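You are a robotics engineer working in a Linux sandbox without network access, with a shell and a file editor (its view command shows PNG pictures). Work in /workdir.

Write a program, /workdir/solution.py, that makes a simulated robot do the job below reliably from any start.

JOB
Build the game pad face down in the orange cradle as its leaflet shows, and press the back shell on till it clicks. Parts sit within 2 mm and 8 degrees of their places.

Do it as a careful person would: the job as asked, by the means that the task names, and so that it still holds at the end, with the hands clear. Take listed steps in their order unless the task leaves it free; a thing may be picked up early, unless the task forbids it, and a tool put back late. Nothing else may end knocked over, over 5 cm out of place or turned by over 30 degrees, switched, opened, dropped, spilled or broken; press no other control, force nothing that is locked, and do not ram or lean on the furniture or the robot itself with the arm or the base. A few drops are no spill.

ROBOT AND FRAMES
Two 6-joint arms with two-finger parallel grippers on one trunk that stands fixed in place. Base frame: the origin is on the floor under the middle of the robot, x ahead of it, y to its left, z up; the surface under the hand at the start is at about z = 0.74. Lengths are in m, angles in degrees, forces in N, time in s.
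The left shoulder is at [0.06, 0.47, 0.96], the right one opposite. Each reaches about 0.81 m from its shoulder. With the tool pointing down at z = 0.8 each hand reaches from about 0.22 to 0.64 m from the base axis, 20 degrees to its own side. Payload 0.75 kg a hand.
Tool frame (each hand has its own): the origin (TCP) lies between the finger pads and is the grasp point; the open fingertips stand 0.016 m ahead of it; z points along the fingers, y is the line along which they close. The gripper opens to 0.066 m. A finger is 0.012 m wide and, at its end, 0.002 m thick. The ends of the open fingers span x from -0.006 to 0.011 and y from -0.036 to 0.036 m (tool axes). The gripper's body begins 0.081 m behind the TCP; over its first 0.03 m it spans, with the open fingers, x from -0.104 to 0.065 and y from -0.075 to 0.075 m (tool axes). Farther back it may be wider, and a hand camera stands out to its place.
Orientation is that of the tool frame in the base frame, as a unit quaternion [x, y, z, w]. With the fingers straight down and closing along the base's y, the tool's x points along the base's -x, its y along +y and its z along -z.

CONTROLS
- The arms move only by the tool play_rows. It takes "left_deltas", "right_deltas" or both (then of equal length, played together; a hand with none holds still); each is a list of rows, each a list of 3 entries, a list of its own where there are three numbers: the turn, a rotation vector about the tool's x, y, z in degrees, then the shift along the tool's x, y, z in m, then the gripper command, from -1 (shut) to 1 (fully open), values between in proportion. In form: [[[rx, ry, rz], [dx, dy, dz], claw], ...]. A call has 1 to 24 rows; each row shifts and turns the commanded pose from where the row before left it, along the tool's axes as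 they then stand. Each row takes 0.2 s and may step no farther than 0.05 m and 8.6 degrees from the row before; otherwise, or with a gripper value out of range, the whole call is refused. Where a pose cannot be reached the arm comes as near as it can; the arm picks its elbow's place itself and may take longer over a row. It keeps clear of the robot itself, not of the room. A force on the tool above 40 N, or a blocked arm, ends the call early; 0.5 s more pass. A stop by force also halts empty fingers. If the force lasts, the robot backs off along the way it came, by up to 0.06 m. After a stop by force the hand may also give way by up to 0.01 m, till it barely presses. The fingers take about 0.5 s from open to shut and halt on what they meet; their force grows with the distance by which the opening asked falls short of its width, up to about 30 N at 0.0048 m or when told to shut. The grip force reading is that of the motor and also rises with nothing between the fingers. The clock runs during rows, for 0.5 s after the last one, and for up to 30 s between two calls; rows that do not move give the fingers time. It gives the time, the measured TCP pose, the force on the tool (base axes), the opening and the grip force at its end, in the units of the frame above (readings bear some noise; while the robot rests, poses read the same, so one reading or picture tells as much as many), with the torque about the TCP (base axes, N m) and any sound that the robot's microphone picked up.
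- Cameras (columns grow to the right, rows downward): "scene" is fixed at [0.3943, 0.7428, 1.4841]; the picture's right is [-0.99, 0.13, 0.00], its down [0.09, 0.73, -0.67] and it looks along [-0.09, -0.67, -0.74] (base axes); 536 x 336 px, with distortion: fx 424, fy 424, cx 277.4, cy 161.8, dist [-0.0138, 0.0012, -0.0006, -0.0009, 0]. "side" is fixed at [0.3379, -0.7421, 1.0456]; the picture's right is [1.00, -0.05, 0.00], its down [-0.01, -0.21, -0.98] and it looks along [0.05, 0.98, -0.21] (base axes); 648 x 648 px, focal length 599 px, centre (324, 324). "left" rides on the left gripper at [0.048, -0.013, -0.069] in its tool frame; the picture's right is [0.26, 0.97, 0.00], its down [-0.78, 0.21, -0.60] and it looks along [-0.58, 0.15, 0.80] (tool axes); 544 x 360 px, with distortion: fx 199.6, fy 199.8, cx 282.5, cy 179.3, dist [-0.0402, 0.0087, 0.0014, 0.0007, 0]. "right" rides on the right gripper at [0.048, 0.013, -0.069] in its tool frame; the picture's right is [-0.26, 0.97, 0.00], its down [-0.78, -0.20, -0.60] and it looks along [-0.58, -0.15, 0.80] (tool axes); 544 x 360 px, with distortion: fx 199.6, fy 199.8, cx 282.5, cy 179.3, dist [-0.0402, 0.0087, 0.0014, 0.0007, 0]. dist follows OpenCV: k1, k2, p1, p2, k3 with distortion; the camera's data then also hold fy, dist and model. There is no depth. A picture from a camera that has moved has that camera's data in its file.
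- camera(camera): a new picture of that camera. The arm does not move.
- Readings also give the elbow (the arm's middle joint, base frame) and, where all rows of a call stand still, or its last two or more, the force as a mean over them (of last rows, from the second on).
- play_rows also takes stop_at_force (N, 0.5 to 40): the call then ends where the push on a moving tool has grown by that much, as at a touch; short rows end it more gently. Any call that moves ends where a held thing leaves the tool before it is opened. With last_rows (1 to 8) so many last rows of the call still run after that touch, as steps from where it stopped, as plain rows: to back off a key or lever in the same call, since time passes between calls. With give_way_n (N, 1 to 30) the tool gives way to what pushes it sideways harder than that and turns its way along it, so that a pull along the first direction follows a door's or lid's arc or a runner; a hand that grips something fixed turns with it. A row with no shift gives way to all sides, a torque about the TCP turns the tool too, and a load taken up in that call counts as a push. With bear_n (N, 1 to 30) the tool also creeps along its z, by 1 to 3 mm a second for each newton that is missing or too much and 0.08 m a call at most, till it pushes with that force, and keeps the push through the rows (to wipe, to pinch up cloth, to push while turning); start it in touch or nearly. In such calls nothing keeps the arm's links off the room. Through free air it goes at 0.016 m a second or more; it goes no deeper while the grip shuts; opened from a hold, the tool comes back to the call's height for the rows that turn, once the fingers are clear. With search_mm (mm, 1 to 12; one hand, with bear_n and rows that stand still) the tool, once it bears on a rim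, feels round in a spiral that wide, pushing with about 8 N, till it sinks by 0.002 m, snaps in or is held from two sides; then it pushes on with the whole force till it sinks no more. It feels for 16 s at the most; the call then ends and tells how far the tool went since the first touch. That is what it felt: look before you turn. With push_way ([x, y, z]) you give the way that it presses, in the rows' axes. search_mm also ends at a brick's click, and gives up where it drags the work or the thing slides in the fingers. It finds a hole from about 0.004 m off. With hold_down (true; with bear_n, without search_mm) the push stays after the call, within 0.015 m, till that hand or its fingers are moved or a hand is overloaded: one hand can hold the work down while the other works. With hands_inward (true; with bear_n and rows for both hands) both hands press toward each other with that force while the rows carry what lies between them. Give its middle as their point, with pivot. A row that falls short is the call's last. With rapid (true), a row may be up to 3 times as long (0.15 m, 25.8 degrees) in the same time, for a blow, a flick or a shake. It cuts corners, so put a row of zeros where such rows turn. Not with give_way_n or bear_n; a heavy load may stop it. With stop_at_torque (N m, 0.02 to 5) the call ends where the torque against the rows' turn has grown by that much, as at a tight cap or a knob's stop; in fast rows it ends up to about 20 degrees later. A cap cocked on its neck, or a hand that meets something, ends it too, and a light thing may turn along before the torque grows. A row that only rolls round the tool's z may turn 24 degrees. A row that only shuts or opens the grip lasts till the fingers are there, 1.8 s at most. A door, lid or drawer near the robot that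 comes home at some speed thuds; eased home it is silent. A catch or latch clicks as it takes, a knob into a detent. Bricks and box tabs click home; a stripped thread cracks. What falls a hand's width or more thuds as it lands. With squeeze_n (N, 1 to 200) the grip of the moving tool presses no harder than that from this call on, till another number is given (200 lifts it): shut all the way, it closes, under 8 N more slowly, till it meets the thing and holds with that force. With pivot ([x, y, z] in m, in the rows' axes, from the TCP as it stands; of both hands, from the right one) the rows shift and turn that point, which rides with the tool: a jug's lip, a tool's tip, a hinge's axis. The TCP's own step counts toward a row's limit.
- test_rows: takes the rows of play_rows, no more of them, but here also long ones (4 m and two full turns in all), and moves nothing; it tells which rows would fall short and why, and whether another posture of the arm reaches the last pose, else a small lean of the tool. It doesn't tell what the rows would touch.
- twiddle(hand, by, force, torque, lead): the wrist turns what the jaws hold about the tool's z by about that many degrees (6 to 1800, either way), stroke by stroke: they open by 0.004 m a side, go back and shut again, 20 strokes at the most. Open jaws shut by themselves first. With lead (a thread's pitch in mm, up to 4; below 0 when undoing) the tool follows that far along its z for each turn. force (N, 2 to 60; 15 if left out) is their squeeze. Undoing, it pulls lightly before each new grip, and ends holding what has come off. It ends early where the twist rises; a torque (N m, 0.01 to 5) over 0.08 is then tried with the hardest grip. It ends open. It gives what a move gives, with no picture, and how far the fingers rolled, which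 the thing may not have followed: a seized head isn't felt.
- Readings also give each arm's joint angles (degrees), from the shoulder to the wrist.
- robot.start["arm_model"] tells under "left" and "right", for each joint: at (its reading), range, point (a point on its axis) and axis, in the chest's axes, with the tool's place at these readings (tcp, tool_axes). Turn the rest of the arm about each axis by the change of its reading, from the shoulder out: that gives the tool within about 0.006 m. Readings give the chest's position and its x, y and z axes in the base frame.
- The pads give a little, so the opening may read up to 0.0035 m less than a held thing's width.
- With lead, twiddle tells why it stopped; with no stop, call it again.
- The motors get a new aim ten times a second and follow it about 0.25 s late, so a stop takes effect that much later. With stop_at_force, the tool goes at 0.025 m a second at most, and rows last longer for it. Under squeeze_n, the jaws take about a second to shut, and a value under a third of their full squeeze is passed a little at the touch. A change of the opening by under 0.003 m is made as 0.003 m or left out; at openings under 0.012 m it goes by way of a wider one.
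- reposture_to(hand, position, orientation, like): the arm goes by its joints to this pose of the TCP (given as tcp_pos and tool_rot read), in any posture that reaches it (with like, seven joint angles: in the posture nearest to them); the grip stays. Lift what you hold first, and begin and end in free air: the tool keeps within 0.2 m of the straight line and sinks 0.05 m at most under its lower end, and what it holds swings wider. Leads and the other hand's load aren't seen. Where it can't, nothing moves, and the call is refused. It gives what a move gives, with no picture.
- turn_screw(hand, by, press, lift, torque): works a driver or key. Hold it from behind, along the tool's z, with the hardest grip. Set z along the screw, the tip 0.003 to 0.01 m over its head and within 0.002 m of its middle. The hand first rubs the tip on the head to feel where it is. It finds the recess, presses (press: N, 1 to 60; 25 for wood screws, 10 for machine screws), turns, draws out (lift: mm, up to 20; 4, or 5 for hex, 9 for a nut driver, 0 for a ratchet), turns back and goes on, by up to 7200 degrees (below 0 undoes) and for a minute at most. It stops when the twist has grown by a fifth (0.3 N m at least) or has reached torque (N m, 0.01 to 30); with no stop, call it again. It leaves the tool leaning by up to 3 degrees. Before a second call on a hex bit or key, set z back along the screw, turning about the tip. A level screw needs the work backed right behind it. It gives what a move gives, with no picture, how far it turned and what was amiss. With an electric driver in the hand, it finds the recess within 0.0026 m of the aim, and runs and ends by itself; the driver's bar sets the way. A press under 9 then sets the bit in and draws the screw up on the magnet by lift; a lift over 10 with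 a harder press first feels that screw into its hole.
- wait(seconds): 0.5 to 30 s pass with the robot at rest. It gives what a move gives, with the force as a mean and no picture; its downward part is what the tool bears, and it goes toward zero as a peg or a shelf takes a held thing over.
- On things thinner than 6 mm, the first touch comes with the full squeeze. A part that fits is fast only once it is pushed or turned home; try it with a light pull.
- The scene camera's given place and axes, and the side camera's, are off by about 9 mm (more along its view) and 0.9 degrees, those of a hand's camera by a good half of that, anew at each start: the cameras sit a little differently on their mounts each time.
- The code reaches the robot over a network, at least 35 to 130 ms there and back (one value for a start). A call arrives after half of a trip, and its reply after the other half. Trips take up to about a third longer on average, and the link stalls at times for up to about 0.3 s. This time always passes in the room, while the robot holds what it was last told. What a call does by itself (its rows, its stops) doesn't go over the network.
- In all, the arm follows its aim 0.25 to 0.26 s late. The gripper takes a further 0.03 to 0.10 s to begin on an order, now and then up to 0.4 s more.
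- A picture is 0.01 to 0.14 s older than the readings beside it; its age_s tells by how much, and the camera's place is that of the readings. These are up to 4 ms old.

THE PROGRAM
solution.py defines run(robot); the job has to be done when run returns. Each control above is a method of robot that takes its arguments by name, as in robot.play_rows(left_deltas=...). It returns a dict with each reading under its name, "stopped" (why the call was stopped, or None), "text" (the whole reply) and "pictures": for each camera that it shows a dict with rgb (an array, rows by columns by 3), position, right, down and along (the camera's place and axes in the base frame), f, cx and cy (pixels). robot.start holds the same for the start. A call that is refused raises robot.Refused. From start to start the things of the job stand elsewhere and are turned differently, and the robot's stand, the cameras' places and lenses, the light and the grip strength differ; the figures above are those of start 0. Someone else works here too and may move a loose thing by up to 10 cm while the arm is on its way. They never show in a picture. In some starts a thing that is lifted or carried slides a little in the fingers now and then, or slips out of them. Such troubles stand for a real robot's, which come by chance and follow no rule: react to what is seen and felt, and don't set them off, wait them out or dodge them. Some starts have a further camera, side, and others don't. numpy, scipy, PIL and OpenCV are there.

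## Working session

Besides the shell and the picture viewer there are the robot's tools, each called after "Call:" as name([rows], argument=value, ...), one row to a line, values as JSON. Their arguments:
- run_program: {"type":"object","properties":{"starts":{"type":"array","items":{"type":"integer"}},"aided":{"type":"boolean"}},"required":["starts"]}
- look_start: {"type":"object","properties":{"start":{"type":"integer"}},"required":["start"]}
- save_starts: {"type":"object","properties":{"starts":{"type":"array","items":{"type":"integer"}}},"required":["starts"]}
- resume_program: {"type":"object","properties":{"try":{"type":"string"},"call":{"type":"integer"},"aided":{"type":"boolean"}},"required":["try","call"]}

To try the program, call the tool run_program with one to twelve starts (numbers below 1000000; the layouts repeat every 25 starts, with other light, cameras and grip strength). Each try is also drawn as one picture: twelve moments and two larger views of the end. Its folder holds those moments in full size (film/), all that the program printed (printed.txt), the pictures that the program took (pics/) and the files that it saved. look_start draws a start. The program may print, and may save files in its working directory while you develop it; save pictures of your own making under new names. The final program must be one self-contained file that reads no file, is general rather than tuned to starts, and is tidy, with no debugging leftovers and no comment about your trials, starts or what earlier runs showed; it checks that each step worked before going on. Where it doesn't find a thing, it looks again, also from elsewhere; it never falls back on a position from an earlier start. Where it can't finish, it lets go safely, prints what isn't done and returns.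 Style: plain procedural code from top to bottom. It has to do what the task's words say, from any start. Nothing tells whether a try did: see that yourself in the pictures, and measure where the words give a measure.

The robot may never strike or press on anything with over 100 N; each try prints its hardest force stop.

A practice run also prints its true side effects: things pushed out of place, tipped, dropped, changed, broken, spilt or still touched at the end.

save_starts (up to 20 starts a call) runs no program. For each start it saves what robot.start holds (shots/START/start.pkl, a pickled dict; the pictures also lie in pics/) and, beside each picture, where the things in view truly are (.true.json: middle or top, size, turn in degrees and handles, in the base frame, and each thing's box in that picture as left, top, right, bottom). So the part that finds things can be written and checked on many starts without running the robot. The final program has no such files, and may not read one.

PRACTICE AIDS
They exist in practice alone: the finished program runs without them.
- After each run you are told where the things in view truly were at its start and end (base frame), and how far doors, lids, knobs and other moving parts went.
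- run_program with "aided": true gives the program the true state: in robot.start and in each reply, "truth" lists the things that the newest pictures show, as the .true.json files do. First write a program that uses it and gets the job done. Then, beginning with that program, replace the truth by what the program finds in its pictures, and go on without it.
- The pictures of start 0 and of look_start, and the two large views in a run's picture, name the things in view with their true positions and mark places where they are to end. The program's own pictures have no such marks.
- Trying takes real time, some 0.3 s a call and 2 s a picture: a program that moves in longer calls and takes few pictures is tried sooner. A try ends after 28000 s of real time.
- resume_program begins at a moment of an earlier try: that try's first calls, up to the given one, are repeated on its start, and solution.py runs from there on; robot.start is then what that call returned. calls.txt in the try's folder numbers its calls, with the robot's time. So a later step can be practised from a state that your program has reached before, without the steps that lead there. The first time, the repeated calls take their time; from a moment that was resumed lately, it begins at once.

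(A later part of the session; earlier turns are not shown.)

```bash
cd /workdir && cat src/g_moving.py src/h_plan.py
```

```text
# ---------------------------------------------------------------- what the hands must keep clear of

STAND_FRONT, STAND_TOP = 0.175, 0.835


def hand_points(opening):
    """Points on the fingers and on the gripper's body, with its camera and room to draw back, in the tool's frame."""
    outline = ((52, -62), (66, -73), (68, -95), (68, -120), (64, -145), (40, -175), (0, -200),
               (-110, -170), (-110, -130), (-110, -88), (-70, -84))
    points = [[(x, y, -73) for x in (-35, 0, 35) for y in np.linspace(-78, 78, 7)],
              [(x, y, z) for x, z in outline for y in (-25, 0, 25)]]
    for side in (1, -1):
        rings = [at_height(*level) for level in finger_levels(opening, side)]
        rings += [rings[-1] + share * (rings[-2] - rings[-1]) for share in (0.1, 0.2, 0.35, 0.5, 0.75)]
        points += rings + [(ring + np.roll(ring, 1, axis=0))[::2] / 2 for ring in rings]
    return np.vstack(points) * MM


def cells(points):
    return tuple(np.clip(np.rint((points[:, :2] - MAP_CORNER) / MM), 0, MAP_SIZE - 1).astype(int).T)


def height_map(job, without=None):
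    """How high the robot's stand and the known parts reach over each square millimetre."""
    heights = np.full(MAP_SIZE, TABLE_Z, np.float32)
    heights[:int((STAND_FRONT - MAP_CORNER[0]) / MM)] = STAND_TOP
    lens = SimpleNamespace(focal=10 / MM, centre=np.array([110, 110]))
    for part in job.parts:
        if part.pose is not None and part is not without:
            row, column = np.clip(np.ravel(cells(where(part)[None, :3, 3])), 110, MAP_SIZE - 110)
            above = shift(*(MAP_CORNER + (row * MM, column * MM)), TABLE_Z + 10) @ rot("z", -90) @ DOWN
            near = render(lens, [(TARGET, part.mesh, inverse(above) @ where(part))], np.zeros(2), (220, 220)).near
            window = heights[row - 110:row + 110, column - 110:column + 110]
            np.maximum(window, TABLE_Z + 10 - 1 / np.maximum(near, 0.1), out=window)
    return heights


def widened(heights, millimetres):
    return cv2.dilate(heights, np.ones((2 * millimetres + 1,) * 2, np.uint8))


def clearance(heights, points):
    return float(np.min(points[:, 2] - heights[cells(points)]))


# ---------------------------------------------------------------- moving the arms

# A joint stays put until its command leads it by sag + friction. Per joint (degrees): a constant, the sag per
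# load, the friction, and the friction per load. These are refined with every move. GIVE: how soft each one is.
LEAD = np.array([[0, 0, 0.22, 0], [0, -1.2, 0.2, 0.5], [0, -1.2, 0.15, 0.4],
                 [0, -8, 0.17, 0], [0, -8, 0.2, 0], [0, 0, 0.27, 0]], float)
LEAD_DOUBT = np.array([[0.05, 0, 0.1, 0], [0.2, 0.3, 0.1, 0.2], [0.2, 0.4, 0.1, 0.2],
                       [0.2, 6, 0.1, 2], [0.2, 6, 0.1, 2], [0.1, 0, 0.1, 0]])
GIVE = np.array([1, 1, 1, 5, 5, 5])
COMMAND_SCATTER = twist_scale(0.17, 0.5)
PARK = {"left": shift(0.3, 0.42, 1.0) @ DOWN, "right": shift(0.3, -0.42, 1.0) @ DOWN}


class Dropped(Exception):
    """The held part has slipped out of the fingers."""


def read_pose(reply, hand):
    return make_pose(Rotation.from_quat(reply[hand + "_tool_rot"]).as_matrix(), reply[hand + "_tcp_pos"])


def take_readings(job, reply):
    job.reply = reply
    for arm in job.arms:
        arm_moved(job, arm, joints_for(arm.hand, read_pose(reply, arm.hand)))
        arm.opening = reply[arm.hand + "_gripper_width"]


def row_between(start, end, claw):
    step = to_twist(inverse(start) @ end)
    return [np.degrees(step[:3]).round(2).tolist(), step[3:].round(4).tolist(), claw]


def play(job, arm, poses, **options):
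    """Take the arm's command through these poses. False if the robot cut the move short."""
    rows = []
    for pose in poses:
        while True:
            step = to_twist(inverse(arm.command) @ pose)
            pieces = np.ceil(max(np.degrees(norm(step[:3])) / 8.5, norm(step[3:]) / 0.049, 1))
            rows.append(row_between(np.eye(4), from_twist(step / pieces), arm.claw))
            arm.command = arm.command @ from_twist(np.r_[np.radians(rows[-1][0]), rows[-1][1]])
            if pieces == 1:
                break
    for first in range(0, len(rows), 24):
        take_readings(job, job.robot.play_rows(**{arm.hand + "_deltas": rows[first:first + 24]}, **options))
        cut_short = job.reply["stopped"] or "out of reach" in job.reply["text"]
        if cut_short:
            note("STOP", job.reply["stopped"])  #dev
            arm.command, arm.in_step = forward(arm.hand, arm.q + friction(arm, arm.q)[0]), False
            break
    if load_of(job, arm) and (arm.opening < 0.004 or "left the tool" in job.reply["text"]):
        raise Dropped
    return not cut_short


def friction(arm, q):
    """For each joint the lead of the command at which it hangs slack, and the further lead at which it moves."""
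    loads = gravity_loads(q)
    return arm.lead[:, 0] + arm.lead[:, 1] * loads, np.maximum(arm.lead[:, 2] + arm.lead[:, 3] * np.abs(loads), 0.05)


def joint_slopes(arm, q):
    return slopes_of(lambda angles: forward(arm.hand, angles), q)


def learn_friction(arm, ways):
    """Refine the arm's leads from where it has come to rest, its joints having last turned these ways (-1 to 1)."""
    loads = gravity_loads(arm.q)
    terms = (np.eye(6)[..., None] * np.c_[np.ones(6), loads, ways, ways * np.abs(loads)]).reshape(6, -1)
    scatter = np.linalg.inv(joint_slopes(arm, arm.q)) * COMMAND_SCATTER
    noise = scatter @ scatter.T + np.diag((0.04 + friction(arm, arm.q)[1] * (1.08 - np.abs(ways))) ** 2)
    arm.lead_doubt[::4, ::4] += np.eye(6) * (0.01 + 0.01 * min(norm(arm.q - arm.learnt_at), 10)) ** 2
    shared = arm.lead_doubt @ terms.T
    gain = shared @ np.linalg.inv(terms @ shared + noise)
    miss = joints_for(arm.hand, arm.command) - arm.q - terms @ arm.lead.ravel()
    note_lead(arm, ways, miss)  #dev
    arm.lead += (gain @ miss).reshape(6, 4) / max(1, np.abs(miss).max())
    arm.lead_doubt -= gain @ shared.T
    arm.learnt_at = arm.q


def get_in_step(job, arm):
    """In free air, give the arm an absolute command, so that the program knows what it is aiming at."""
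    pose = forward(arm.hand, arm.q + friction(arm, arm.q)[0])
    try:
        take_readings(job, job.robot.reposture_to(hand=arm.hand, position=pose[:3, 3].tolist(),
                                                  orientation=Rotation.from_matrix(pose[:3, :3]).as_quat().tolist()))
    except job.robot.Refused:
        return
    arm.command, arm.in_step = pose, True


def claw_for(opening):
    return float(np.clip(opening / 0.033 - 1, -1, 1))


def set_jaws(job, arm, opening, squeeze=200):
    arm.claw = claw_for(opening)
    play(job, arm, [arm.command], squeeze_n=squeeze)


def route(job, arm, goal, margin):
    """Tool poses, a row apart, that lead to the goal with this margin over everything on the way."""
    load, start = load_of(job, arm), where(arm)
    heights, points = widened(height_map(job, load), 12), hand_points(arm.opening)
    if load:
        points = np.vstack([points, apply(load.pose, np.vstack([load.mesh.start, load.mesh.middle]))])
    angles = np.linspace(joints_for(arm.hand, start), joints_for(arm.hand, goal), 41)
    wrists = np.linspace(apply(start, (0, 0, -HAND_LENGTH)), apply(goal, (0, 0, -HAND_LENGTH)), 41)
    poses = [make_pose(forward(arm.hand, q)[:3, :3], wrist) @ shift(0, 0, HAND_LENGTH) for q, wrist in zip(angles, wrists)]
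    places = np.array([pose[:2, 3] for pose in poses])
    needed = np.array([max(0, margin - clearance(heights, apply(pose, points))) for pose in poses])
    lifts = np.max(needed - 0.5 * np.linalg.norm(places - places[:, None], axis=2), axis=1)
    poses = ([shift(0, 0, lift) @ start for lift in np.arange(0, lifts[0], 0.002)]
             + [shift(0, 0, lift) @ pose for lift, pose in zip(lifts, poses)]
             + [shift(0, 0, lift) @ goal for lift in np.arange(0, lifts[-1], 0.002)[::-1]])
    effort = np.cumsum([0] + [max(angle_between(a, b) / 7.5, norm(a[:3, 3] - b[:3, 3]) / 0.035, 1e-6)
                              for a, b in zip(poses, poses[1:])])
    pace = np.cumsum([0.25, 0.6] + [1] * int(np.ceil(max(effort[-1] - 1.7, 0))) + [0.6, 0.25])
    stops = np.minimum(np.interp(pace / pace[-1] * effort[-1], effort, np.arange(len(poses))), len(poses) - 1.000001)
    return [poses[int(stop)] @ from_twist(stop % 1 * to_twist(inverse(poses[int(stop)]) @ poses[int(stop) + 1]))
            for stop in stops]


def travel(job, arm, goal):
    """Move through free air to a tool pose, after parking the other arm. False if it doesn't get there."""
    for other in job.arms:
        if other is not arm and not other.parked and goal is not PARK[arm.hand]:
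            travel(job, other, PARK[other.hand])
    for margin in (0.02, 0.045):
        if not arm.in_step:
            low = clearance(height_map(job, load_of(job, arm)), apply(where(arm), hand_points(arm.opening)))
            if low < 0.04:
                play(job, arm, [shift(0, 0, lift) @ arm.command for lift in (0.01, 0.025, 0.04)])
            get_in_step(job, arm)
        path = np.array([arm.q] + [motor_angles(arm, pose) for pose in route(job, arm, goal, margin)])
        commands = []
        for q, step in zip(path[1:], np.diff(path, axis=0)):
            slack, band = friction(arm, q)
            commands.append(forward(arm.hand, q + slack + band * np.tanh(step / 0.05)))
        arrived = play(job, arm, commands + commands[-1:])
        arm.parked = arrived and goal is PARK[arm.hand]
        if arrived:
            learn_friction(arm, np.tanh((path[-1] - path[-2]) / 0.3))
            return True
    return False


def make_gauge(frame, degrees, millimetres):
    """Matrix that gives a twist of the tool a length over 1 where this frame in it strays by more than these."""
    return adjoint(inverse(frame)) / twist_scale(degrees, millimetres)[:, None]


def nudge(job, arm, goal, touching=False):
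    """One short, straight move. Gives how far (mm) the fingertips have stayed above the goal."""
    wanted = motor_angles(arm, goal)
    slopes, (slack, band), step = joint_slopes(arm, wanted), friction(arm, wanted), wanted - arm.q
    length = max(norm(slopes[3:] @ step) / 0.012, np.degrees(norm(slopes[:3] @ step)) / 4)
    shares = np.sin(np.linspace(0, np.pi / 2, int(1.5 * length) + 2)) if length > 0.25 else [1]
    ways = np.tanh(1.5 * step / np.linalg.norm(np.linalg.inv(slopes) * COMMAND_SCATTER, axis=1))
    play(job, arm, [forward(arm.hand, wanted + slack + ways * band + (share - 1) * step) for share in shares])
    short = (apply(where(arm), FINGERTIP) - apply(goal, FINGERTIP))[2] / MM
    if arm.in_step and not touching and short < 2:
        learn_friction(arm, ways)
    note("  nudge", step, "miss", (apply(where(arm), FINGERTIP) - apply(goal, FINGERTIP)) * 1e3)  #dev
    return short


def settle(job, arm, goal, gauge, tries):
    """Nudge the tool until it is at the goal, as near as the gauge asks. False if something holds it up."""
    held_up = 0
    for done in range(tries):
        if norm(gauge @ to_twist(inverse(goal) @ where(arm))) < 1 + 0.5 * done / tries:
            break
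        held_up = held_up + 1 if nudge(job, arm, goal) > 2.5 else 0
        if held_up == 2 or not arm.in_step:
            return False
    return True


def pressing(arm):
    """The lead of the joints' commands, per metre of depth, with which the soft arm pushes straight down."""
    fall = -where(arm)[2, :3] @ joint_slopes(arm, arm.q)[3:]
    return GIVE * fall / (GIVE * fall @ fall)


def rub(job, arm, goal):
    """Slide toward a tool pose while pressing down lightly and swinging from side to side."""
    press, (slack, band) = 2.5 * MM * pressing(arm), friction(arm, arm.q)
    path = np.linspace(arm.q, motor_angles(arm, goal), 9)
    path[1::2, 0] += np.degrees(1.7 * MM / norm(goal[:2, 3] - SHOULDER[arm.hand][:2])) * np.array([1, -1, 1, -1])
    ways, commands = np.sign(press), []
    for q, step in zip(path[1:], np.diff(path, axis=0)):
        ways = np.clip(ways + step / 0.01, -1, 1)
        commands.append(forward(arm.hand, q + slack + press + band * ways))
    play(job, arm, commands)

# ---------------------------------------------------------------- choosing a hand and a grasp

LEANS = (0, 10, -10, 19, -19, 27, -27, 34, -34, 40, -40, 46, -46)
TOPPLED_LEANS = LEANS + tuple(range(54, 307, 14))
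WIDEST, TAKING_GAPE, LEAVING_GAPE = 0.066, 0.008, 0.0035
RELAY_COST = 3


def tip_height(pose, opening=0.0):
    """Height of the lowest corner of the fingertips."""
    return float(apply(pose, at_height(box(2 * FINGERTIP[0], opening, FINGERTIP[0]), FINGERTIP[2]))[:, 2].min())


def foot_of(part):
    return float(apply(where(part), part.mesh.start)[:, 2].min())


def is_toppled(part):
    return part.kind == "key" and tilt_of(where(part)) > 30


def grasps_of(part):
    """Ways to hold a part: the tool's pose in its frame, the width gripped, and the costs of holding and seating."""
    grasps, bite = [], DOWN @ shift(*((0, 0, part.bite * MM) - FINGERTIP))
    for (x, y, z, turn, width), lean in product(part.grips, TOPPLED_LEANS if is_toppled(part) else LEANS):
        off_centre = (x / 35) ** 2 + ((y - part.grips[0][1]) / 12) ** 2 * (turn % 180 == 90)
        pose = shift(x * MM, y * MM, z * MM) @ rot("z", turn) @ rot("y", lean) @ bite
        hidden_stem = (part.name == "direction key") * min(max(lean + 10, 0) / 7, 3)
        grasps.append(SimpleNamespace(
            pose=shift(0, 0, max(0, part.floor * MM - tip_height(pose))) @ pose, width=width * MM, cost=off_centre,
            seating_cost=hidden_stem + (wrap(lean) / (29 if part.kind == "key" else 34)) ** 4))
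        grasps[-1].label = ((x, y, z, turn, width), lean)  #dev
    if is_toppled(part):
        stem = np.ptp(part.mesh.start[part.mesh.start[:, 2] == 0], axis=0)
        holds = [(shift(0, 0, 0.005), stem[1]), (shift(0, 0, 0.005) @ rot("z", 90), stem[0]),
                 (shift(*part.size * UP / 2) @ rot("x", 90), part.size[2])]
        for (frame, width), lean in product(holds[part.turns > 2:], range(0, 360, 15)):
            grasps.append(SimpleNamespace(pose=frame @ rot("y", lean) @ bite, width=width, cost=2, seating_cost=np.inf))
            grasps[-1].label = (("rescue", round(width / MM, 1)), lean)  #dev
    return grasps


def obstacles(job, part):
    """Height maps: of what is known, of that with a slope round it, and of a heap on all but the bare mat."""
    stumps = cv2.morphologyEx(np.uint8(job.stumps), cv2.MORPH_OPEN, np.ones((3, 3), np.uint8))
    known = np.maximum(height_map(job, part), np.float32(TABLE_Z + STUMP_HEIGHT * stumps))
    unknown = ~job.bare & (widened(height_map(job), 5) < TABLE_Z + MM)
    depth = cv2.distanceTransform(np.uint8(unknown), cv2.DIST_L2, 3)
    sloped = np.max([widened(known, reach) - 1.2 * MM * (reach - 1) for reach in range(1, 6)], axis=0)
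    return widened(known - 2 * MM * (known < TABLE_Z + MM), 1), sloped, widened(TABLE_Z + np.minimum(2 * MM * depth, 0.2), 4)


def strain(arm, pose, points, maps):
    """How near a tool pose comes to the arm's limits and to obstacles; infinite if it can't be taken."""
    q = joints_for(arm.hand, pose)
    room = np.minimum(np.minimum(q, q - arm.errors[:6]) - JOINT_LOW, JOINT_HIGH - q + arm.errors[:6])
    if room.min() < 0:
        return np.inf
    points = apply(pose, points)
    hard, near, heap = (-clearance(heights, points) - 2 * MM for heights in maps)
    stand = np.hypot(*np.maximum(points[:, ::2] - (STAND_FRONT, STAND_TOP), 0).T).min()
    if hard > 0.01 or stand < 0.004:
        return np.inf
    return float(np.maximum(0, 1 - room / (10, 10, 35, 50, 25, 15)) ** 2 @ (1, 1, 5, 1, 2, 1) + max(0, 5 - stand / 0.003)
                 + (tilt_of(DOWN @ pose) / 40) ** 2 + (hard > 0) * (12 + 3 * hard / MM) + np.clip(near / 0.003 + 0.7, 0, 2.5) + np.clip(heap / 0.01, 0, 3))


def bad_luck(job, pose):
    """A cost for a tool pose that is like those at which a look or a grasp has failed."""
    return sum(3 * np.exp(-(angle_between(pose, failed) / 30) ** 2 - (norm((pose - failed)[:3, 3]) / 0.015) ** 2)
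               for failed in job.failed)


def alike_turns(part):
    return [rot("z", turn) for turn in np.arange(part.turns) * 360 / part.turns]


def strains_at(job, part, pose, grasps, gape, maps):
    """Strain of each arm, with each grasp, at each of the part's equivalent turns."""
    turned = [pose @ turn for turn in alike_turns(part)]
    points = {width: hand_points(min(width + gape, WIDEST)) for width in {grasp.width for grasp in grasps}}
    strains = np.array([[[strain(arm, at @ grasp.pose, points[grasp.width], maps) for at in turned] for grasp in grasps]
                        for arm in job.arms])
    for hand, choice, turn in np.argwhere(strains < np.inf):
        strains[hand, choice, turn] += bad_luck(job, turned[turn] @ grasps[choice].pose)
    return strains


def base_of(job, part):
    return job.cradle if part is job.shell else job.shell


def footprint(job, part):
    """The cells of the map that come free when a part is lifted. Under pads and the board there may be rests."""
    own = (height_map(job) > TABLE_Z + MM) & (height_map(job, part) < TABLE_Z + MM)
    return grow(own, 2 * FREE_MARGIN + 2) & (part.kind in ("shell", "lid", "key")) & (part.parent is None)


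def free_spots(job, part, yaws):
    """Poses on the bare mat with room for a part and the fingers round it."""
    others = height_map(job, part) > TABLE_Z + MM
    free = (job.free | footprint(job, part)) & ~grow(others, FREE_MARGIN)
    room = (cv2.distanceTransform(np.uint8(free), cv2.DIST_L2, 3) + FREE_MARGIN) * MM
    spine = np.outer(np.linspace(-0.5, 0.5, 9), (abs(part.size[0] - part.size[1]), 0, 0))
    spots = [shift(x, y, TABLE_Z) @ rot("z", yaw)
             for x, y, yaw in product(np.arange(0.24, 0.58, 0.012), np.arange(-0.3, 0.3, 0.012), yaws)]
    return [spot for spot in spots if room[cells(apply(spot, spine))].min() > part.size[1] / 2 + 0.013]


def relay_spots(job, part, seat, hands):
    """Some different poses on the mat, in easy reach of these hands, at which to take a new hold of a part."""
    extras = range(0, 360, 60) if is_toppled(part) else (0, 45, -45, 90) if part.turns <= 2 else (0,)
    start, chosen = middle_of(part), []
    for spot in sorted(free_spots(job, part, [yaw_of(seat) + extra for extra in extras]),
                       key=lambda spot: 0.1 * norm(spot[:2, 3] - start[:2])
                       + max(abs(norm(spot[:2, 3] - SHOULDER[hand][:2]) - 0.5) for hand in hands)):
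        if len(chosen) < 18 and all(apart(spot, other) > 0.035 or angle_between(spot, other) > 1 for other in chosen):
            chosen.append(spot)
    tilts = [100] * is_toppled(part) + [180] * (tilt_of(where(part)) > 130)
    return chosen + [spot @ laid_down(part, rot("x", tilt)) for spot in chosen[:12] for tilt in tilts]


def make_plan(job, part):
    """The hand and grasp that take a part to its seat or, if no one grasp does that well, to a spot in between."""
    grasps, maps, start = grasps_of(part), obstacles(job, part), where(part)
    seat = where(base_of(job, part)) @ shift(0, 0, part.let_go * MM) @ part.seat
    taking = strains_at(job, part, start, grasps, TAKING_GAPE, maps)
    for hand, choice, turn in np.argwhere(taking < np.inf):
        arm, pose = job.arms[hand], start @ rot("z", turn * 360 / part.turns) @ grasps[choice].pose
        taking[hand, choice, turn] += 0.3 * arm.parked + 0.5 * np.sqrt(angle_between(where(arm), pose) / 180)
    seating = strains_at(job, part, seat, grasps, LEAVING_GAPE, maps).min(axis=2)
    holding = np.array([grasp.cost for grasp in grasps])
    first, last = taking.min(axis=2) + holding, seating + [grasp.seating_cost for grasp in grasps]
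    best, best_spot, easiest = first + last, None, (last + holding).min()
    if best.min() > first.min() + easiest + RELAY_COST + 0.5:
        toppled_cost = RELAY_COST / (25 if foot_of(part) < TABLE_Z + 0.004 else 100)
        for spot in relay_spots(job, part, seat, [HANDS[costs.min(axis=1).argmin()] for costs in (first, last)]):
            between = strains_at(job, part, spot, grasps, TAKING_GAPE, maps).min(axis=2)
            onward = (between + last + holding).min() if tilt_of(spot) < 1 else easiest + toppled_cost * tilt_of(spot)
            costs = first + between + onward + RELAY_COST
            if costs.min() < best.min():
                best, best_spot = costs, spot
    if best.min() == np.inf:
        return None
    hand, choice = np.unravel_index(best.argmin(), best.shape)
    grasp, turn = grasps[choice], alike_turns(part)[taking[hand, choice].argmin()]
    note("plan", part.name, HANDS[hand], grasp.label[0], "lean", grasp.label[1], "tilt", round(tilt_of(start)), "cost", best.min(), "spot", None if best_spot is None else (best_spot[:2, 3], round(tilt_of(best_spot))), "q", joints_for(HANDS[hand], start @ turn @ grasp.pose).round())  #dev
    return SimpleNamespace(arm=job.arms[hand], grasp=turn @ grasp.pose, width=grasp.width, spot=best_spot, start=start,
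                           strain=seating[hand, choice])
```

```bash
cd /workdir && sed -n 1,290p src/i_job.py
```

```text
# ---------------------------------------------------------------- looking round

# Where a hand looks from: x, y toward its own side, z, and how far the tool leans back.
FIRST_ROUND = ((0.33, 0.15, 1.0, 15), (0.40, 0.2, 1.0, 12), (0.46, 0.15, 1.0, 2))
CLOSER_ROUND = ((0.52, 0.3, 0.94, -8), (0.40, 0.32, 0.93, 8), (0.28, 0.3, 0.93, 12), (0.27, 0.08, 0.92, 8),
                (0.35, 0.08, 0.92, 5), (0.42, 0.1, 0.92, 0), (0.5, 0.12, 0.92, -12))


def survey_pose(arm, x, y, z, lean):
    side = np.sign(SHOULDER[arm.hand][1])
    return shift(x, y * side, z) @ rot("y", lean) @ rot("z", -15 * side) @ DOWN


def survey_from(job, arm, spot):
    arm.claw = 1.0
    travel(job, arm, survey_pose(arm, *spot))
    view = look(job, arm)
    for part in sorted(job.parts, key=lambda part: (part.pose is None, -part.size.prod())):
        if part.pose is None:
            discover(job, view, part)
        elif not part.done:
            track(job, view, part)
    note_mat(job, view)


def look_at(job, arm, part):
    """A picture of a loose part. One that was upset may lie in the assembly, so that is followed as well."""
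    view = look(job, arm)
    if part.upset:
        track(job, view, base_of(job, part))
    return view


def seek_at(job, arm, part, spot, turn, distance):
    """Look for a part at and round a spot on the table."""
    waist, arm.claw = joints_for(arm.hand, spot @ DOWN)[0], 1.0
    like = shift(*spot[:2, 3], 0.88) @ rot("z", waist) @ rot("y", -12) @ rot("z", turn) @ DOWN
    travel(job, arm, side_view(job, arm, spot[:3, 3] + 0.015 * UP, like, distance))
    view = look_at(job, arm, part)
    if not discover(job, view, part):
        recognise(job, view, part, spot, 0.025)
        part.sure = False


def search(job, part):
    """Look for a part where it was last seen, then over the whole table, then closely at patches of its colour."""
    arms = sorted(job.arms, key=lambda arm: arm.parked)
    for turn, distance in ((0, 0.19), (70, 0.14), (-70, 0.14)):
        if part.pose is None and part.missed and not often_missed(part, part.missed[-1]):
            seek_at(job, arms[0], part, part.missed[-1], turn, distance)
    for spots, arm in product((FIRST_ROUND, CLOSER_ROUND), arms):
        for spot in spots:
            if part.pose is None:
                survey_from(job, arm, spot)
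    hints = part.hints
    while part.pose is None and hints:
        spot = max(hints, key=lambda hint: sum(apart(hint, other) < 0.025 for other in hints))
        hints = [hint for hint in hints if apart(hint, spot) > 0.025]
        for turn in (0, 70):
            if part.pose is None:
                seek_at(job, job.arms[int(spot[1, 3] < 0)], part, spot, turn, 0.14)
    return part.pose is not None


def find(job, part):
    """Search for a part. If that is in vain, start afresh and allow that it was knocked over."""
    if search(job, part):
        return True
    part.touched, part.upset, part.missed, part.hints = True, True, part.missed[-1:], []
    return search(job, part)


def side_view(job, arm, middle, like, nearest=0.14, slant=42):
    """A tool pose, turned about like this one, from which the camera sees a point closely and aslant."""
    maps, points = obstacles(job, None), hand_points(WIDEST)
    fingers = apply(arm.eye, points)
    fingers /= np.linalg.norm(fingers, axis=1, keepdims=True)
    choices = []
    for bearing, distance, tip in product(range(0, 360, 20), nearest + np.array([0, 0.02, 0.04]), (0, -15, 15, -30, 30)):
        axes, way = like @ rot("y", tip), (rot("z", bearing) @ rot("y", slant))[:3, 2]
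        pose = make_pose((axes @ inverse(arm.eye))[:3, :3], middle + distance * way) @ arm.eye
        ray = apply(arm.eye @ inverse(pose), middle) / distance
        if abs(ray[0]) < ray[2] and -0.6 < ray[1] / ray[2] < 0.35 and np.max(fingers @ ray) < np.cos(np.radians(14)):
            behind = job.bare[cells(middle - np.outer(np.arange(5, 45) * MM, way))]
            choices.append((strain(arm, shift(0, 0, -0.022) @ pose, points, maps) + 25 * distance + abs(tip) / 50
                            + norm(ray[:2]) - 2 * behind.mean() + bad_luck(job, pose), pose))
    cost, pose = min(choices, key=lambda choice: choice[0], default=(np.inf, None))
    return pose if cost < np.inf else like


def inspect(job, arm, part):
    """Look closely at a loose part. If it isn't where it was, seek it in the rest of the picture."""
    view, spot = look_at(job, arm, part), spot_under(part)
    if not (part.sure and track(job, view, part, min(share_for(part), 0.62)) or recognise(job, view, part, spot)):
        part.sure = part.upset and not part.sure and track(job, view, part, share_for(part))
        if not part.sure:
            note("MOVED", part.name, truth_of(part))  #dev
            job.failed.append(where(arm))
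            lose(job, part)
            discover(job, view, part)
    note_stumps(job, view)
    return part.pose is not None


# ---------------------------------------------------------------- picking up

def hover_over(job, part):
    """Bring a hand over a part, with the part in plain view there. Gives the plan for taking it, or None."""
    arm, job.stumps[:] = None, False
    for _ in range(6):
        plan = make_plan(job, part)
        if plan is None:
            return None
        hover = where(part) @ plan.grasp @ shift(0, 0, -0.04)
        if (plan.arm is arm and part.sure and angle_between(hover, where(arm)) < 12
                and norm(hover[:3, 3] - where(arm)[:3, 3]) < 0.02 and arm.claw == claw_for(plan.width + TAKING_GAPE)):
            return plan
        arm = plan.arm
        if not part.sure and (part.size[0] < 0.1 or part.missed):
            arm.claw = 1.0
            travel(job, arm, side_view(job, arm, middle_of(part), hover))
        else:
            if arm.claw != claw_for(plan.width + TAKING_GAPE):
                set_jaws(job, arm, plan.width + TAKING_GAPE)
            if not travel(job, arm, hover):
                job.failed.append(where(part) @ plan.grasp)
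        if not inspect(job, arm, part):
            return None
    return None


def close_on(job, plan, part):
    """Shut the fingers on a part. False, with the fingers open again, if they don't hold it."""
    arm = plan.arm
    set_jaws(job, arm, 0, part.squeeze)
    note("closed", arm.opening * 1e3, "of", plan.width * 1e3, "force", job.reply[arm.hand + "_gripper_force"], job.reply[arm.hand + "_contact_force"])  #dev
    if not -0.0045 < arm.opening - plan.width < 0.002:
        set_jaws(job, arm, plan.width + TAKING_GAPE)
        return False
    planned = inverse(plan.grasp)
    slip = to_twist(shift(*-FINGERTIP) @ relative(job, arm, part)[0] @ plan.grasp @ shift(*FINGERTIP))
    held = shift(*FINGERTIP) @ from_twist(slip * (1, 1, 0, 1, 0, 1)) @ shift(*-FINGERTIP) @ planned
    suppose(job, part, held, grip_doubt(held, (2, 2, 1.5), (0.7, 0.2, 0.6)), arm)
    return True


def grip_doubt(held, degrees, millimetres):
    """Covariance of a held part's pose, from how it may turn and slide between the fingertips."""
    change = adjoint(inverse(held) @ shift(*FINGERTIP - (0, 0, 0.002)))
    return change @ variance(degrees, millimetres) @ change.T


def pick_up(job, plan, part):
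    """Take hold of a part and lift it a little. False, with the hand drawn back, if that fails."""
    arm, goal = plan.arm, where(part) @ plan.grasp
    top = max(apply(where(part), part.mesh.start)[:, 2].max(), TABLE_Z + STUMP_HEIGHT)
    nudge(job, arm, goal @ shift(0, 0, (top + 0.005 - tip_height(goal)) / goal[2, 2]))
    if track(job, look_at(job, arm, part), part, 0.45):
        goal, place, part.touched = where(part) @ plan.grasp, footprint(job, part), True
        sunk = TABLE_Z + 0.003 - tip_height(goal, arm.opening)
        gauge = make_gauge(shift(*FINGERTIP), (0.8, 1.5, 1.5), (1.0, 0.8, 1.0) if part.kind == "key" else 1.3)
        if settle(job, arm, shift(0, 0, max(sunk, 0)) @ goal, gauge, 5):
            if sunk > 0:
                nudge(job, arm, goal, touching=True)
                note("tips over table", (tip_height(where(arm)) - TABLE_Z) * 1e3, "part", height_over(part, shift(0, 0, TABLE_Z)), tilt_of(where(part)))  #dev
            if close_on(job, plan, part):
                job.free |= place
                part.missed.clear()
                nudge(job, arm, shift(0, 0, 0.012) @ where(arm))
                watch_load(job, arm, part)
                return True
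    note("FAILED PICK")  #dev
    job.failed += [goal, goal @ shift(*2 * FINGERTIP[:2], 0) @ rot("z", 180)]
    nudge(job, arm, goal @ shift(0, 0, -0.03))
    part.sure = False
    return False


# ---------------------------------------------------------------- putting down

def watch_load(job, arm, part):
    """Look at the assembly and at how the held part sits in the fingers, where it may have slid."""
    view = look(job, arm)
    for mark in [other for other in job.parts if other.done and other.kind == "pad"] + [base_of(job, part)]:
        track(job, view, mark)
    loosen(job, part, grip_doubt(part.pose, (0.5, 1, 0.5), (0.15, 0.05, 0.15)))
    if not track(job, view, part):
        note("SLIPPED?", truth_of(part))  #dev
        slide = grip_doubt(part.pose, (2, 6, 2), (2, 0.2, 2))
        loosen(job, part, slide)
        if not track(job, view, part, 0.75, 0.42):
            loosen(job, part, -slide)


def tool_for(part, pose, height=0.0):
    """The tool pose that holds a part so many millimetres over a pose."""
    return shift(0, 0, height * MM) @ pose @ inverse(part.pose)


def easiest_turn(job, arm, part, pose, limit):
    """Of the turns of a held part that look alike at this pose, the one of least strain; None if over the limit."""
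    maps, points = obstacles(job, part), hand_points(min(arm.opening + LEAVING_GAPE, WIDEST))
    costs = []
    for turn in alike_turns(part):
        tool = tool_for(part, pose @ turn)
        cost = strain(arm, tool, points, maps)
        if cost < limit:
            costs.append((cost + bad_luck(job, tool) + 0.002 * norm(joints_for(arm.hand, tool) - arm.q), turn))
    return min(costs, key=lambda entry: entry[0], default=(0, None))[1]


def load_gauge(part, play, height):
    """Gauge for a held part: within play (mm) sideways at its ends, within height (mm), and about level."""
    half = part.size / 2 / MM
    tilts = np.minimum(np.degrees(1.2 / half[1::-1]), 2.5)
    return make_gauge(part.pose, np.r_[tilts, min(np.degrees(1.4 * play / half[0]), 4)], (play, play, height))


def lower(job, arm, part, aim):
    """Lower a held part step by step. True if it has gone into its guides, False if something holds it up."""
    height = min(height_over(part, aim), part.gate + 0.5)
    while True:
        nudge(job, arm, tool_for(part, aim, max(height - 3, part.lowest)), touching=True)
        before, height = height, height_over(part, aim)
        note("   lower", to_twist(inverse(aim) @ where(part)) * _U, job.reply[arm.hand + "_contact_force"])  #dev
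        if height < part.let_go + 0.5 or height > before - 1:
            return height < part.inside


def feel_gate(job, part, seat):
    """The held part has come to rest on its guides: that tells its height better than the pictures do."""
    pose, matrix = relative(job, base_of(job, part), part)
    matrix, miss = pose[2:3, :3] @ matrix[3:], seat[2, 3] + (part.gate - 0.2) * MM - pose[2, 3]
    if miss ** 2 < 9 * (matrix @ job.doubt @ matrix.T).item() + MM ** 2:
        information = np.eye(1) / (0.5 * MM) ** 2
        correct(job, matrix, information, information[0] * miss, 0)


def feed_in(job, arm, part, seat):
    """Line a held part up, lower it, and feel for its guides where it rests on them. True once it is in them."""
    base = base_of(job, part)
    settle(job, arm, tool_for(part, where(base) @ seat, part.gate + 3), load_gauge(part, 1.5 * part.play, 2), 3)
    note("at gate", to_twist(inverse(where(base) @ seat) @ where(part)) * _U, truth_of(part))  #dev
    if lower(job, arm, part, where(base) @ seat):
        return True
    if part.kind == "key" or height_over(part, where(base) @ seat) > part.gate + 0.5:
        feel_gate(job, part, seat)
    aim, outward = where(base) @ seat, rot("z", arm.q[0])[:3, 0] * MM
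    level = height_over(part, aim)
    for offset in (-0.7, -1.8, -0.5, 0.7, 1.9):
        rub(job, arm, tool_for(part, shift(*offset * outward) @ aim, level))
        note("   rub", to_twist(inverse(aim) @ where(part)) * _U, job.reply[arm.hand + "_contact_force"])  #dev
        if height_over(part, aim) < level - 0.8:
            if lower(job, arm, part, aim):
                return True
            level = height_over(part, aim)
    return False


def height_over(part, pose):
    return float(where(part)[2, 3] - pose[2, 3]) / MM


def let_go(job, arm, part, parent):
    """Open the fingers a little and draw the hand back. What stays caught on them is set back and freed."""
    attach(job, part, parent)
    low, opening = where(arm), arm.opening + LEAVING_GAPE + 0.5 * MM if arm.opening < 0.05 else WIDEST
    for _ in range(3):
        set_jaws(job, arm, opening)
        if job.reply[arm.hand + "_gripper_force"] > 3.5:
            note("STILL SQUEEZING")  #dev
            set_jaws(job, arm, opening + 0.003)
        nudge(job, arm, shift(0, 0, 0.015) @ where(arm) @ shift(0, 0, -0.015))
        set_jaws(job, arm, WIDEST)
        if arm.opening > 0.05:
            return
        note("WEDGED", arm.opening)  #dev
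        opening = arm.opening - 0.004
        nudge(job, arm, shift(0, 0, 0.003) @ low, touching=True)


def put_down(job, plan, part):
    """Set a held part down: at the planned spot, or at a free one near by, or else where it came from."""
    arm, spot = plan.arm, plan.start
    spots = sorted(free_spots(job, part, [yaw_of(where(part))]), key=lambda free: apart(free, where(part)))
    for choice in ([] if plan.spot is None else [plan.spot]) + spots[:200:10]:
        turn = easiest_turn(job, arm, part, choice, 25 if choice is plan.spot else 8)
        if turn is not None:
            spot = choice @ turn
```

```bash
cd /workdir && sed -n 290,545p src/i_job.py; cat exp/study.py; cat tools/study.py
```

```text
            spot = choice @ turn
            break
    travel(job, arm, tool_for(part, spot, 12))
    watch_load(job, arm, part)
    nudge(job, arm, tool_for(part, spot, -1), touching=True)
    note("put down at", height_over(part, spot), truth_of(part))  #dev
    let_go(job, arm, part, None)
    part.sure = False


def put_in(job, plan, part):
    """Bring a held part into its seat and let go of it there. False, still holding it, if it won't go in."""
    arm, base = plan.arm, base_of(job, part)

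    def seating_turn():
        return easiest_turn(job, arm, part, shift(0, 0, part.let_go * MM) @ where(base) @ part.seat, plan.strain + 8)

    turn = seating_turn()
    if turn is None:
        return False
    seat = part.seat @ turn
    if part.size[0] > 0.1:
        aside = where(base)[:3, 1] * -0.045 * np.sign(where(base)[0, 1])
        travel(job, arm, shift(*aside) @ tool_for(part, where(base) @ seat, part.gate + 30))
        watch_load(job, arm, part)
        nudge(job, arm, tool_for(part, where(base) @ seat, part.gate + 20))
    else:
        travel(job, arm, tool_for(part, where(base) @ seat, part.gate + 22))
        watch_load(job, arm, part)
    for twist in (0, 1, -1, 0):
        twisted = seat @ rot("z", twist * np.degrees(2.4 * part.play * MM / max(part.size[0], 0.03)))
        nudge(job, arm, tool_for(part, where(base) @ twisted, part.gate + 7))
        watch_load(job, arm, part)
        if angle_between(part.pose, inverse(plan.grasp)) > 6 and seating_turn() is None:
            break
        entered = feed_in(job, arm, part, twisted)
        if base is job.shell:
            loosen(job, base, variance((0, 0, 0.3), (0.5, 0.5, 0)))
        if entered:
            let_go(job, arm, part, base)
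            return True
        nudge(job, arm, shift(0, 0, 0.005) @ where(arm), touching=True)
        loosen(job, part, grip_doubt(part.pose, (0.5, 3, 0.5), (0.3, 0.05, 0.3)))
    job.failed.append(where(base) @ seat @ plan.grasp)
    return False


def shows_hole(view, part):
    """Whether a picture is as dark as an empty hole where a key's top should be."""
    return (part.kind == "key"
            and colour_at(view, part, circle(5), part.size[2] / MM).sum() < 0.33 * sum(PAINT[part.paint]))


def check_seat(job, arm, part):
    """Look from the side at a part that was let go at its seat. It is done if it is seen lying in it."""
    base, seat, hand, part.done = base_of(job, part), part.seat, where(arm), False
    for turn in (0, -60 * np.sign(arm.q[5])):
        top = apply(where(base) @ seat, part.size * UP)
        travel(job, arm, side_view(job, arm, top, hand @ rot("z", turn), 0.2 if part.kind == "lid" else 0.14))
        view = look(job, arm)
        for height in (0, part.gate / 2, part.gate):
            suppose(job, part, shift(0, 0, height * MM) @ seat, variance((2, 2, 2), (0.5, 0.5, 1.5)), base)
            if height == 0:
                base.sure = track(job, view, job.cradle if part.kind == "lid" else base)
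            part.sure = not shows_hole(view, part) and track(job, view, part)
            if part.sure:
                miss = to_twist(inverse(seat) @ part.pose)
                part.done = norm(miss[3:]) < 0.0016 and norm(miss[:2] * part.size[1::-1]) < 0.003
                note("RESULT", part.name, part.done, miss * _U, truth_of(part))  #dev
                break
        if part.done:
            return True
    if not part.sure:
        note("RESULT", part.name, "unseen", truth_of(part))  #dev
        lose(job, part)
    return False


def touch_top(job, arm, part, x=0.0):
    """Set the shut fingers down on a part that lies in the assembly."""
    maps, points, top = obstacles(job, part), hand_points(0), apply(where(part), (x, 0, part.size[2]))
    poses = [make_pose((rot("z", arm.q[0]) @ rot("y", -lean) @ rot("z", turn) @ DOWN)[:3, :3], top) @ shift(*-FINGERTIP)
             for lean in range(0, 40, 5) for turn in (0, 90, -90)]
    pose = min(poses, key=lambda pose: strain(arm, pose, points, maps) + (tilt_of(DOWN @ pose) / 25) ** 2)
    arm.claw = -1.0
    travel(job, arm, shift(0, 0, 0.025) @ pose)
    track(job, look(job, arm), part if part.kind == "lid" else job.shell)
    pose = shift(*apply(where(part), (x, 0, part.size[2])) - top) @ pose
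    nudge(job, arm, shift(0, 0, pose[2, 3] + FINGERTIP @ pose[2, :3] - tip_height(pose)) @ pose, touching=True)


def press_home(job, arm, lid):
    """Press on the back shell, harder and harder, until it clicks."""
    for x in (0, -0.04, 0.04):
        touch_top(job, arm, lid, x)
        way = joint_slopes(arm, arm.q)[3:] @ pressing(arm)
        way /= norm(way)
        for force in (14, 20, 26, 32):
            play(job, arm, [arm.command] * 8, bear_n=float(-force * where(arm)[2, :3] @ way), push_way=way.tolist())
            arm.in_step = False
            note("PRESS", x, force, job.reply[arm.hand + "_contact_force"], apply(inverse(where(lid)) @ where(arm), FINGERTIP) * 1e3)  #dev
            if "snap" in job.reply["text"] or "click" in job.reply["text"]:
                return True
    return False


def read_rings(job, arm):
    """Give each button the hole whose ring has its colour."""
    travel(job, arm, side_view(job, arm, apply(where(job.shell), (-0.045, 0, 0.009)), where(arm)))
    view = look(job, arm)
    track(job, view, job.shell)
    misfit = []
    for hole in BUTTON_HOLES:
        colour = colour_at(view, job.shell, circle(14.8, *hole), 9.1)
        misfit.append({paint: norm(tone(colour) - tone(PAINT[paint])) ** 2 for paint in BUTTON_COLOURS})
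    order = min(permutations(BUTTON_COLOURS), key=lambda order: sum(ring[paint] for ring, paint in zip(misfit, order)))
    note("RINGS", order, np.array([list(ring.values()) for ring in misfit]).round(2).tolist())  #dev
    job.shell.mesh = make_mesh(front_shell_faces(order))
    for part in job.parts:
        if part.name.endswith("button"):
            part.seat[:2, 3] = np.array(BUTTON_HOLES[order.index(part.paint)]) * MM


# ---------------------------------------------------------------- the job

MOST_TRIES = 14


def begin(robot):
    """Set up the two arms, the parts and the filter."""
    arms, parts = [], make_parts()
    for index, hand in enumerate(HANDS):
        reading = read_pose(robot.start, hand)
        arms.append(SimpleNamespace(
            kind="arm", hand=hand, slot=len(ARM_DOUBT) * index + np.arange(len(ARM_DOUBT)),
            errors=np.zeros(len(ARM_DOUBT)), q=joints_for(hand, reading), command=reading, in_step=False,
            parked=False, opening=robot.start[hand + "_gripper_width"], claw=1.0, eye_quality=-1.0,
            lead=LEAD.copy(), lead_doubt=np.diag(LEAD_DOUBT.ravel() ** 2), learnt_at=np.zeros(6)))
        calibrate_camera(arms[-1], robot.start["pictures"][hand])
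    for index, part in enumerate(parts):
        part.slot = 2 * len(ARM_DOUBT) + 6 * index + np.arange(6)
    return SimpleNamespace(robot=robot, reply=robot.start, arms=arms, parts=parts, cradle=parts[0],
                           shell=parts[1], bare=np.zeros(MAP_SIZE, bool), free=np.zeros(MAP_SIZE, bool),
                           stumps=np.zeros(MAP_SIZE, bool), failed=[], riders=[],
                           doubt=np.diag(np.r_[ARM_DOUBT, ARM_DOUBT, np.zeros(6 * len(parts))] ** 2))


def move_part(job, plan, part):
    """Carry out one plan. True if the part was let go at its seat."""
    try:
        if not pick_up(job, plan, part):
            return False
        if plan.spot is None and put_in(job, plan, part):
            return True
        put_down(job, plan, part)
    except Dropped:
        note("LOST", part.name, truth_of(part))  #dev
        let_go(job, plan.arm, part, None)
        if apart(where(part), where(base_of(job, part)) @ part.seat) < 0.004:
            return True
        lose(job, part)
    return False


def review(job, arm, latest):
    """Look over the assembly again. What has left its seat is no longer done."""
    arm.claw = 1.0
    travel(job, arm, side_view(job, arm, middle_of(job.shell), survey_pose(arm, *FIRST_ROUND[-1]), 0.16))
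    view, riders = look(job, arm), [part for part in job.parts if part.done and part.parent is job.shell]
    job.shell.sure = track(job, view, job.shell)
    unseen = [part for part in riders if shows_hole(view, part) or not track(job, view, part)]
    note("REVIEW", job.shell.sure, [part.name for part in unseen if lies_open(job, part)])  #dev
    if job.shell.sure or check_seat(job, arm, job.shell):
        for part in unseen[::-1]:
            if lies_open(job, part):
                check_seat(job, arm, part)
        return
    job.riders = riders + [latest] * (not latest.done and (latest.pose is None or latest.parent is job.shell))
    for part in job.riders:
        part.done = False
        suppose(job, part, None, 0)


def lies_open(job, part):
    return clearance(height_map(job, part), apply(where(part), [part.size * UP])) > -MM


def restore_riders(job):
    """The front shell is back in the cradle: until they are looked at, take the parts it held to be in it."""
    while job.riders:
        part = job.riders.pop()
        part.done = True
        suppose(job, part, part.seat, variance(1, 0.5), job.shell)


def advance(job, part):
    """One try at bringing a part into its seat, or to a spot from which it can get there."""
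    plan = hover_over(job, part)
    if plan is None:
        return
    if not (move_part(job, plan, part) and check_seat(job, plan.arm, part)):
        if plan.spot is None and part.kind in ("key", "pad", "board"):
            review(job, plan.arm, part)
        return
    job.failed.clear()
    if part.kind == "lid":
        part.done = press_home(job, plan.arm, part)
    elif part is job.shell and not job.riders:
        read_rings(job, plan.arm)
    elif part is job.shell or still_to_do(job)[0].kind in ("pad", "board"):
        restore_riders(job)
        review(job, plan.arm, part)


def look_round(job):
    """Get a first view of the table with both hands. False if the cradle can't be found."""
    for arm, spot in product(job.arms[::-1], FIRST_ROUND):
        survey_from(job, arm, spot)
    if not search(job, job.cradle):
        return False
    if yaw_of(job.cradle.pose) > 0:
        job.shell.seat = job.shell.seat @ rot("z", 180)
    return True


def still_to_do(job):
    return [part for part in job.parts if part is not job.cradle and not part.done]


def assemble(job):
    """Fit the parts in the leaflet's order, until all are in or one can't be found or fitted."""
    while still_to_do(job):
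        part = still_to_do(job)[0]
        if not part.tries: checkpoint(job, part)  #dev
        part.tries += 1
        if part.tries > MOST_TRIES or not find(job, part):
            return
        advance(job, part)


def run(robot):
    job = begin(robot)
    if look_round(job):
        assemble(job)
    for arm in job.arms:
        if not arm.parked:
            travel(job, arm, PARK[arm.hand])
    if still_to_do(job):
        print("The game pad is not finished. Not fitted:", ", ".join(part.name for part in still_to_do(job)))
    else:
        print("The game pad is built and its back shell has clicked home.")


import os
W_EDGE=float(os.environ.get('WE',1));W_COL=float(os.environ.get('WC',1));BR=float(os.environ.get('BR',0.5));W_REST=float(os.environ.get('WR',3))
def gap(tones, colours):
    miss = tones - tone(colours)
    return np.linalg.norm(miss - BR * miss.mean(axis=-1, keepdims=True), axis=-1)

def traces_of(job, view, part):
    camera = world_in(view)
    known = [(TARGET, other.mesh, camera @ where(other)) for other in job.parts if other is not part and other.pose is not None]
    drawing = render(view, known + [view.fingers], np.zeros(2) - 0.5, view.size, 1 / FINE)
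    ground = shade(drawing, camera[:3, 2])[drawing.face]
    other, own = gap(view.tones, cv2.GaussianBlur(ground, (0, 0), 0.9)), gap(view.tones, np.array(PAINT[part.paint]) * 0.8)
    shot = SimpleNamespace(focal=view.focal / FINE, centre=view.centre / FINE, size=view.size // FINE, camera=camera, tones=view.tones,
                           gain=(other - own > 0.05) & (own < 0.3) & ~view.hidden, near=drawing.near, ground=ground, edges=edge_field(view.image[::FINE, ::FINE] * 2))
    shot.empty = agreement(shot, np.s_[:], ground)
    return shot

def agreement(shot, box, drawn):
    edges = edge_field(drawn * 2)
    return W_EDGE * np.sum(edges * (2 * shot.edges[box] - edges), axis=2) - W_COL * 2 * np.minimum(gap(shot.tones[box], cv2.GaussianBlur(drawn, (0, 0), 0.9)), 0.8)

def explained(shots, heights, part, pose):
    """The area (mm2) of its colour that a key at this pose accounts for, less a cost for sinking in or floating."""
    total = 0
    for shot in shots:
        bodies = [(TARGET, part.mesh, shot.camera @ pose)]
        window = window_for(shot, bodies, TARGET, 6)
        if window:
            drawing = render(shot, bodies, *window)
            box = tuple(slice(first, first + count) for first, count in zip(*window))[::-1]
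            drawn = np.where((drawing.near > shot.near[box])[..., None], shade(drawing, shot.camera[:3, 2])[drawing.face], shot.ground[box])
            total += np.sum(agreement(shot, box, drawn) - shot.empty[box]) * 0.35
    points = apply(pose, part.mesh.start)
    misfit = max(0, -clearance(heights[0], points)) + max(0, clearance(heights[1], points) - MM)
    return total / len(shots) - W_REST * misfit / MM


def locate(job, part, shots, spot):
    heights = height_map(job, part)
    heights = -widened(-heights, 1), widened(heights, 6)
    grid = np.mgrid[-60:61:2, -60:61:2, 5:38:2].reshape(3, -1).T * MM + spot[:3, 3]
    votes = 0
    for shot in shots:
        gain = cv2.GaussianBlur(np.float32(shot.gain), (0, 0), part.size[0] * shot.focal / 0.5)
        columns, rows = np.clip(project(shot, apply(shot.camera, grid)).round(), 0, shot.size - 1).astype(int).T
        votes += np.sqrt(gain[rows, columns])
    dice, down = np.random.default_rng(0), shift(*-part.size * UP / 2)
    def rated(pose):
        return explained(shots, heights, part, pose @ down), pose
    tries = [rated(make_pose(turn, grid[votes.argmax()] - 0.004 * max(turn[2, 2], 0) * UP)) for turn in Rotation.random(250, dice).as_matrix()]
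    for count, step in zip(np.geomspace(30, 2, 60).astype(int), np.geomspace(1, 0.1, 60)):
        tries = sorted(tries, key=lambda entry: -entry[0])[:count]
        for _ in range(2):
            tries = [max(entry, rated(entry[1] @ from_twist(step * dice.normal(0, twist_scale(14, 1.8)))), key=lambda entry: entry[0])
                     for entry in tries]
    return tries[0][0], tries[0][1] @ down
exec(open('/workdir/tools/off.py').read());exec(open('/workdir/exp/study.py').read())
import os
def load():
    if os.path.exists('/tmp/st.pkl'): return pickle.load(open('/tmp/st.pkl','rb'))
    C=[]
    for d in sorted(glob.glob('/workdir/runs/030_*')):
        L=pickle.load(open(d+'/log.pkl','rb'))
        for f in sorted(glob.glob(d+'/study_*.pkl')):
            c=pickle.load(open(f,'rb'));c['run']=d.split('/')[-1]
            for s in c['shots']:
                r=L['calls'][s['call']-1][2];s['pic']=next(iter(r['pictures'].values()));c['truth']=r['truth']
            C.append(c)
    pickle.dump(C,open('/tmp/st.pkl','wb'));return C
C=load()
world_in=lambda view:view.world
def prepare(c,extra,which):
    parts=make_parts();parts[1].mesh=c['shell'];job=SimpleNamespace(parts=parts);part=parts[c['k']];V=[];S=[]
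    for s in [c['shots'][i] for i in which]:
        for p in parts: p.pose=extra.get(p.name,s['others'].get(p.name))
        pic=dict(s['pic']);pic['rgb']=cv2.imdecode(pic['rgb'],1);v=make_view(pic);v.image*=s['gains'];v.fingers=(FINGERS,finger_mesh(s['opening']),s['eye']);v.world=s['world']
        v.tones=tone(cv2.GaussianBlur(v.image,(0,0),1.2)[::FINE,::FINE]);v.hidden=grow(render(v,[v.fingers],np.zeros(2),v.size,1/FINE).face>0,3)
        V.append(v);S.append(traces_of(job,v,part))
    return job,part,V,S
def truth(c,job,part,pose):
    n='menu key' if 'menu' in part.name else 'pad button' if 'button' in part.name else part.name
    sh=[t for t in c['truth'] if t['name']=='front shell'][0];m=apply(pose,part.size*UP/2)-apply(job.parts[1].pose,(0,0,.0117))+sh['centre']
    t=min([t for t in c['truth'] if t['name']==n],key=lambda t:norm(t['centre']-m));return (m-t['centre'])*1e3,t['tilt']
if __name__=='__main__' and sys.argv[0].endswith('tools/study.py'):
  which=eval(sys.argv[1]);sel=eval(sys.argv[2]) if len(sys.argv)>2 else range(len(C));ims=[];lab=[]
  E=pickle.load(open('/workdir/exp/st_poses.pkl','rb')) if os.path.exists('/workdir/exp/st_poses.pkl') else {}
  for k in sel:
    c=C[k];extra={n:T for kk,(r,n,T) in E.items() if r==c['run'] and kk<k};job,part,V,S=prepare(c,extra,which);t=time.time()
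    sc,pose=locate(job,part,S,c['spot']);e,tt=truth(c,job,part,pose);E[k]=(c['run'],part.name,pose)
    print(k,part.name[:6],f"sc{sc:.0f} e{e.round().astype(int).tolist()} tilt {tilt_of(pose):.0f}/{tt} {time.time()-t:.0f}s".replace(', ',','),'<<<' if norm(e)>2.6 or abs(tilt_of(pose)-tt)>13 else '',end=' | ' if k%3<2 else '\n')
    if len(sys.argv)>3:
        for v,s in zip(V,S):
            B=[(0,part.mesh,v.world@pose),v.fingers];w=window_for(v,B,0,22)
            if w is None: ims+=[np.zeros((50,50,3),'u1')]*2;lab+=['','']; continue
            (x,y),(a,b)=w;ims+=[overlay(v,B,0,22),cv2.resize(np.dstack([np.uint8(127+127*s.gain[y//2:(y+b)//2,x//2:(x+a)//2])]*3),None,fx=6,fy=6,interpolation=0)];lab+=[k,'']
  if len(sys.argv)>3: sheet(ims,sys.argv[3],2*len(which),200,lab)
  elif len(sys.argv)==2: pickle.dump(E,open('/workdir/exp/st_poses.pkl','wb'))
```

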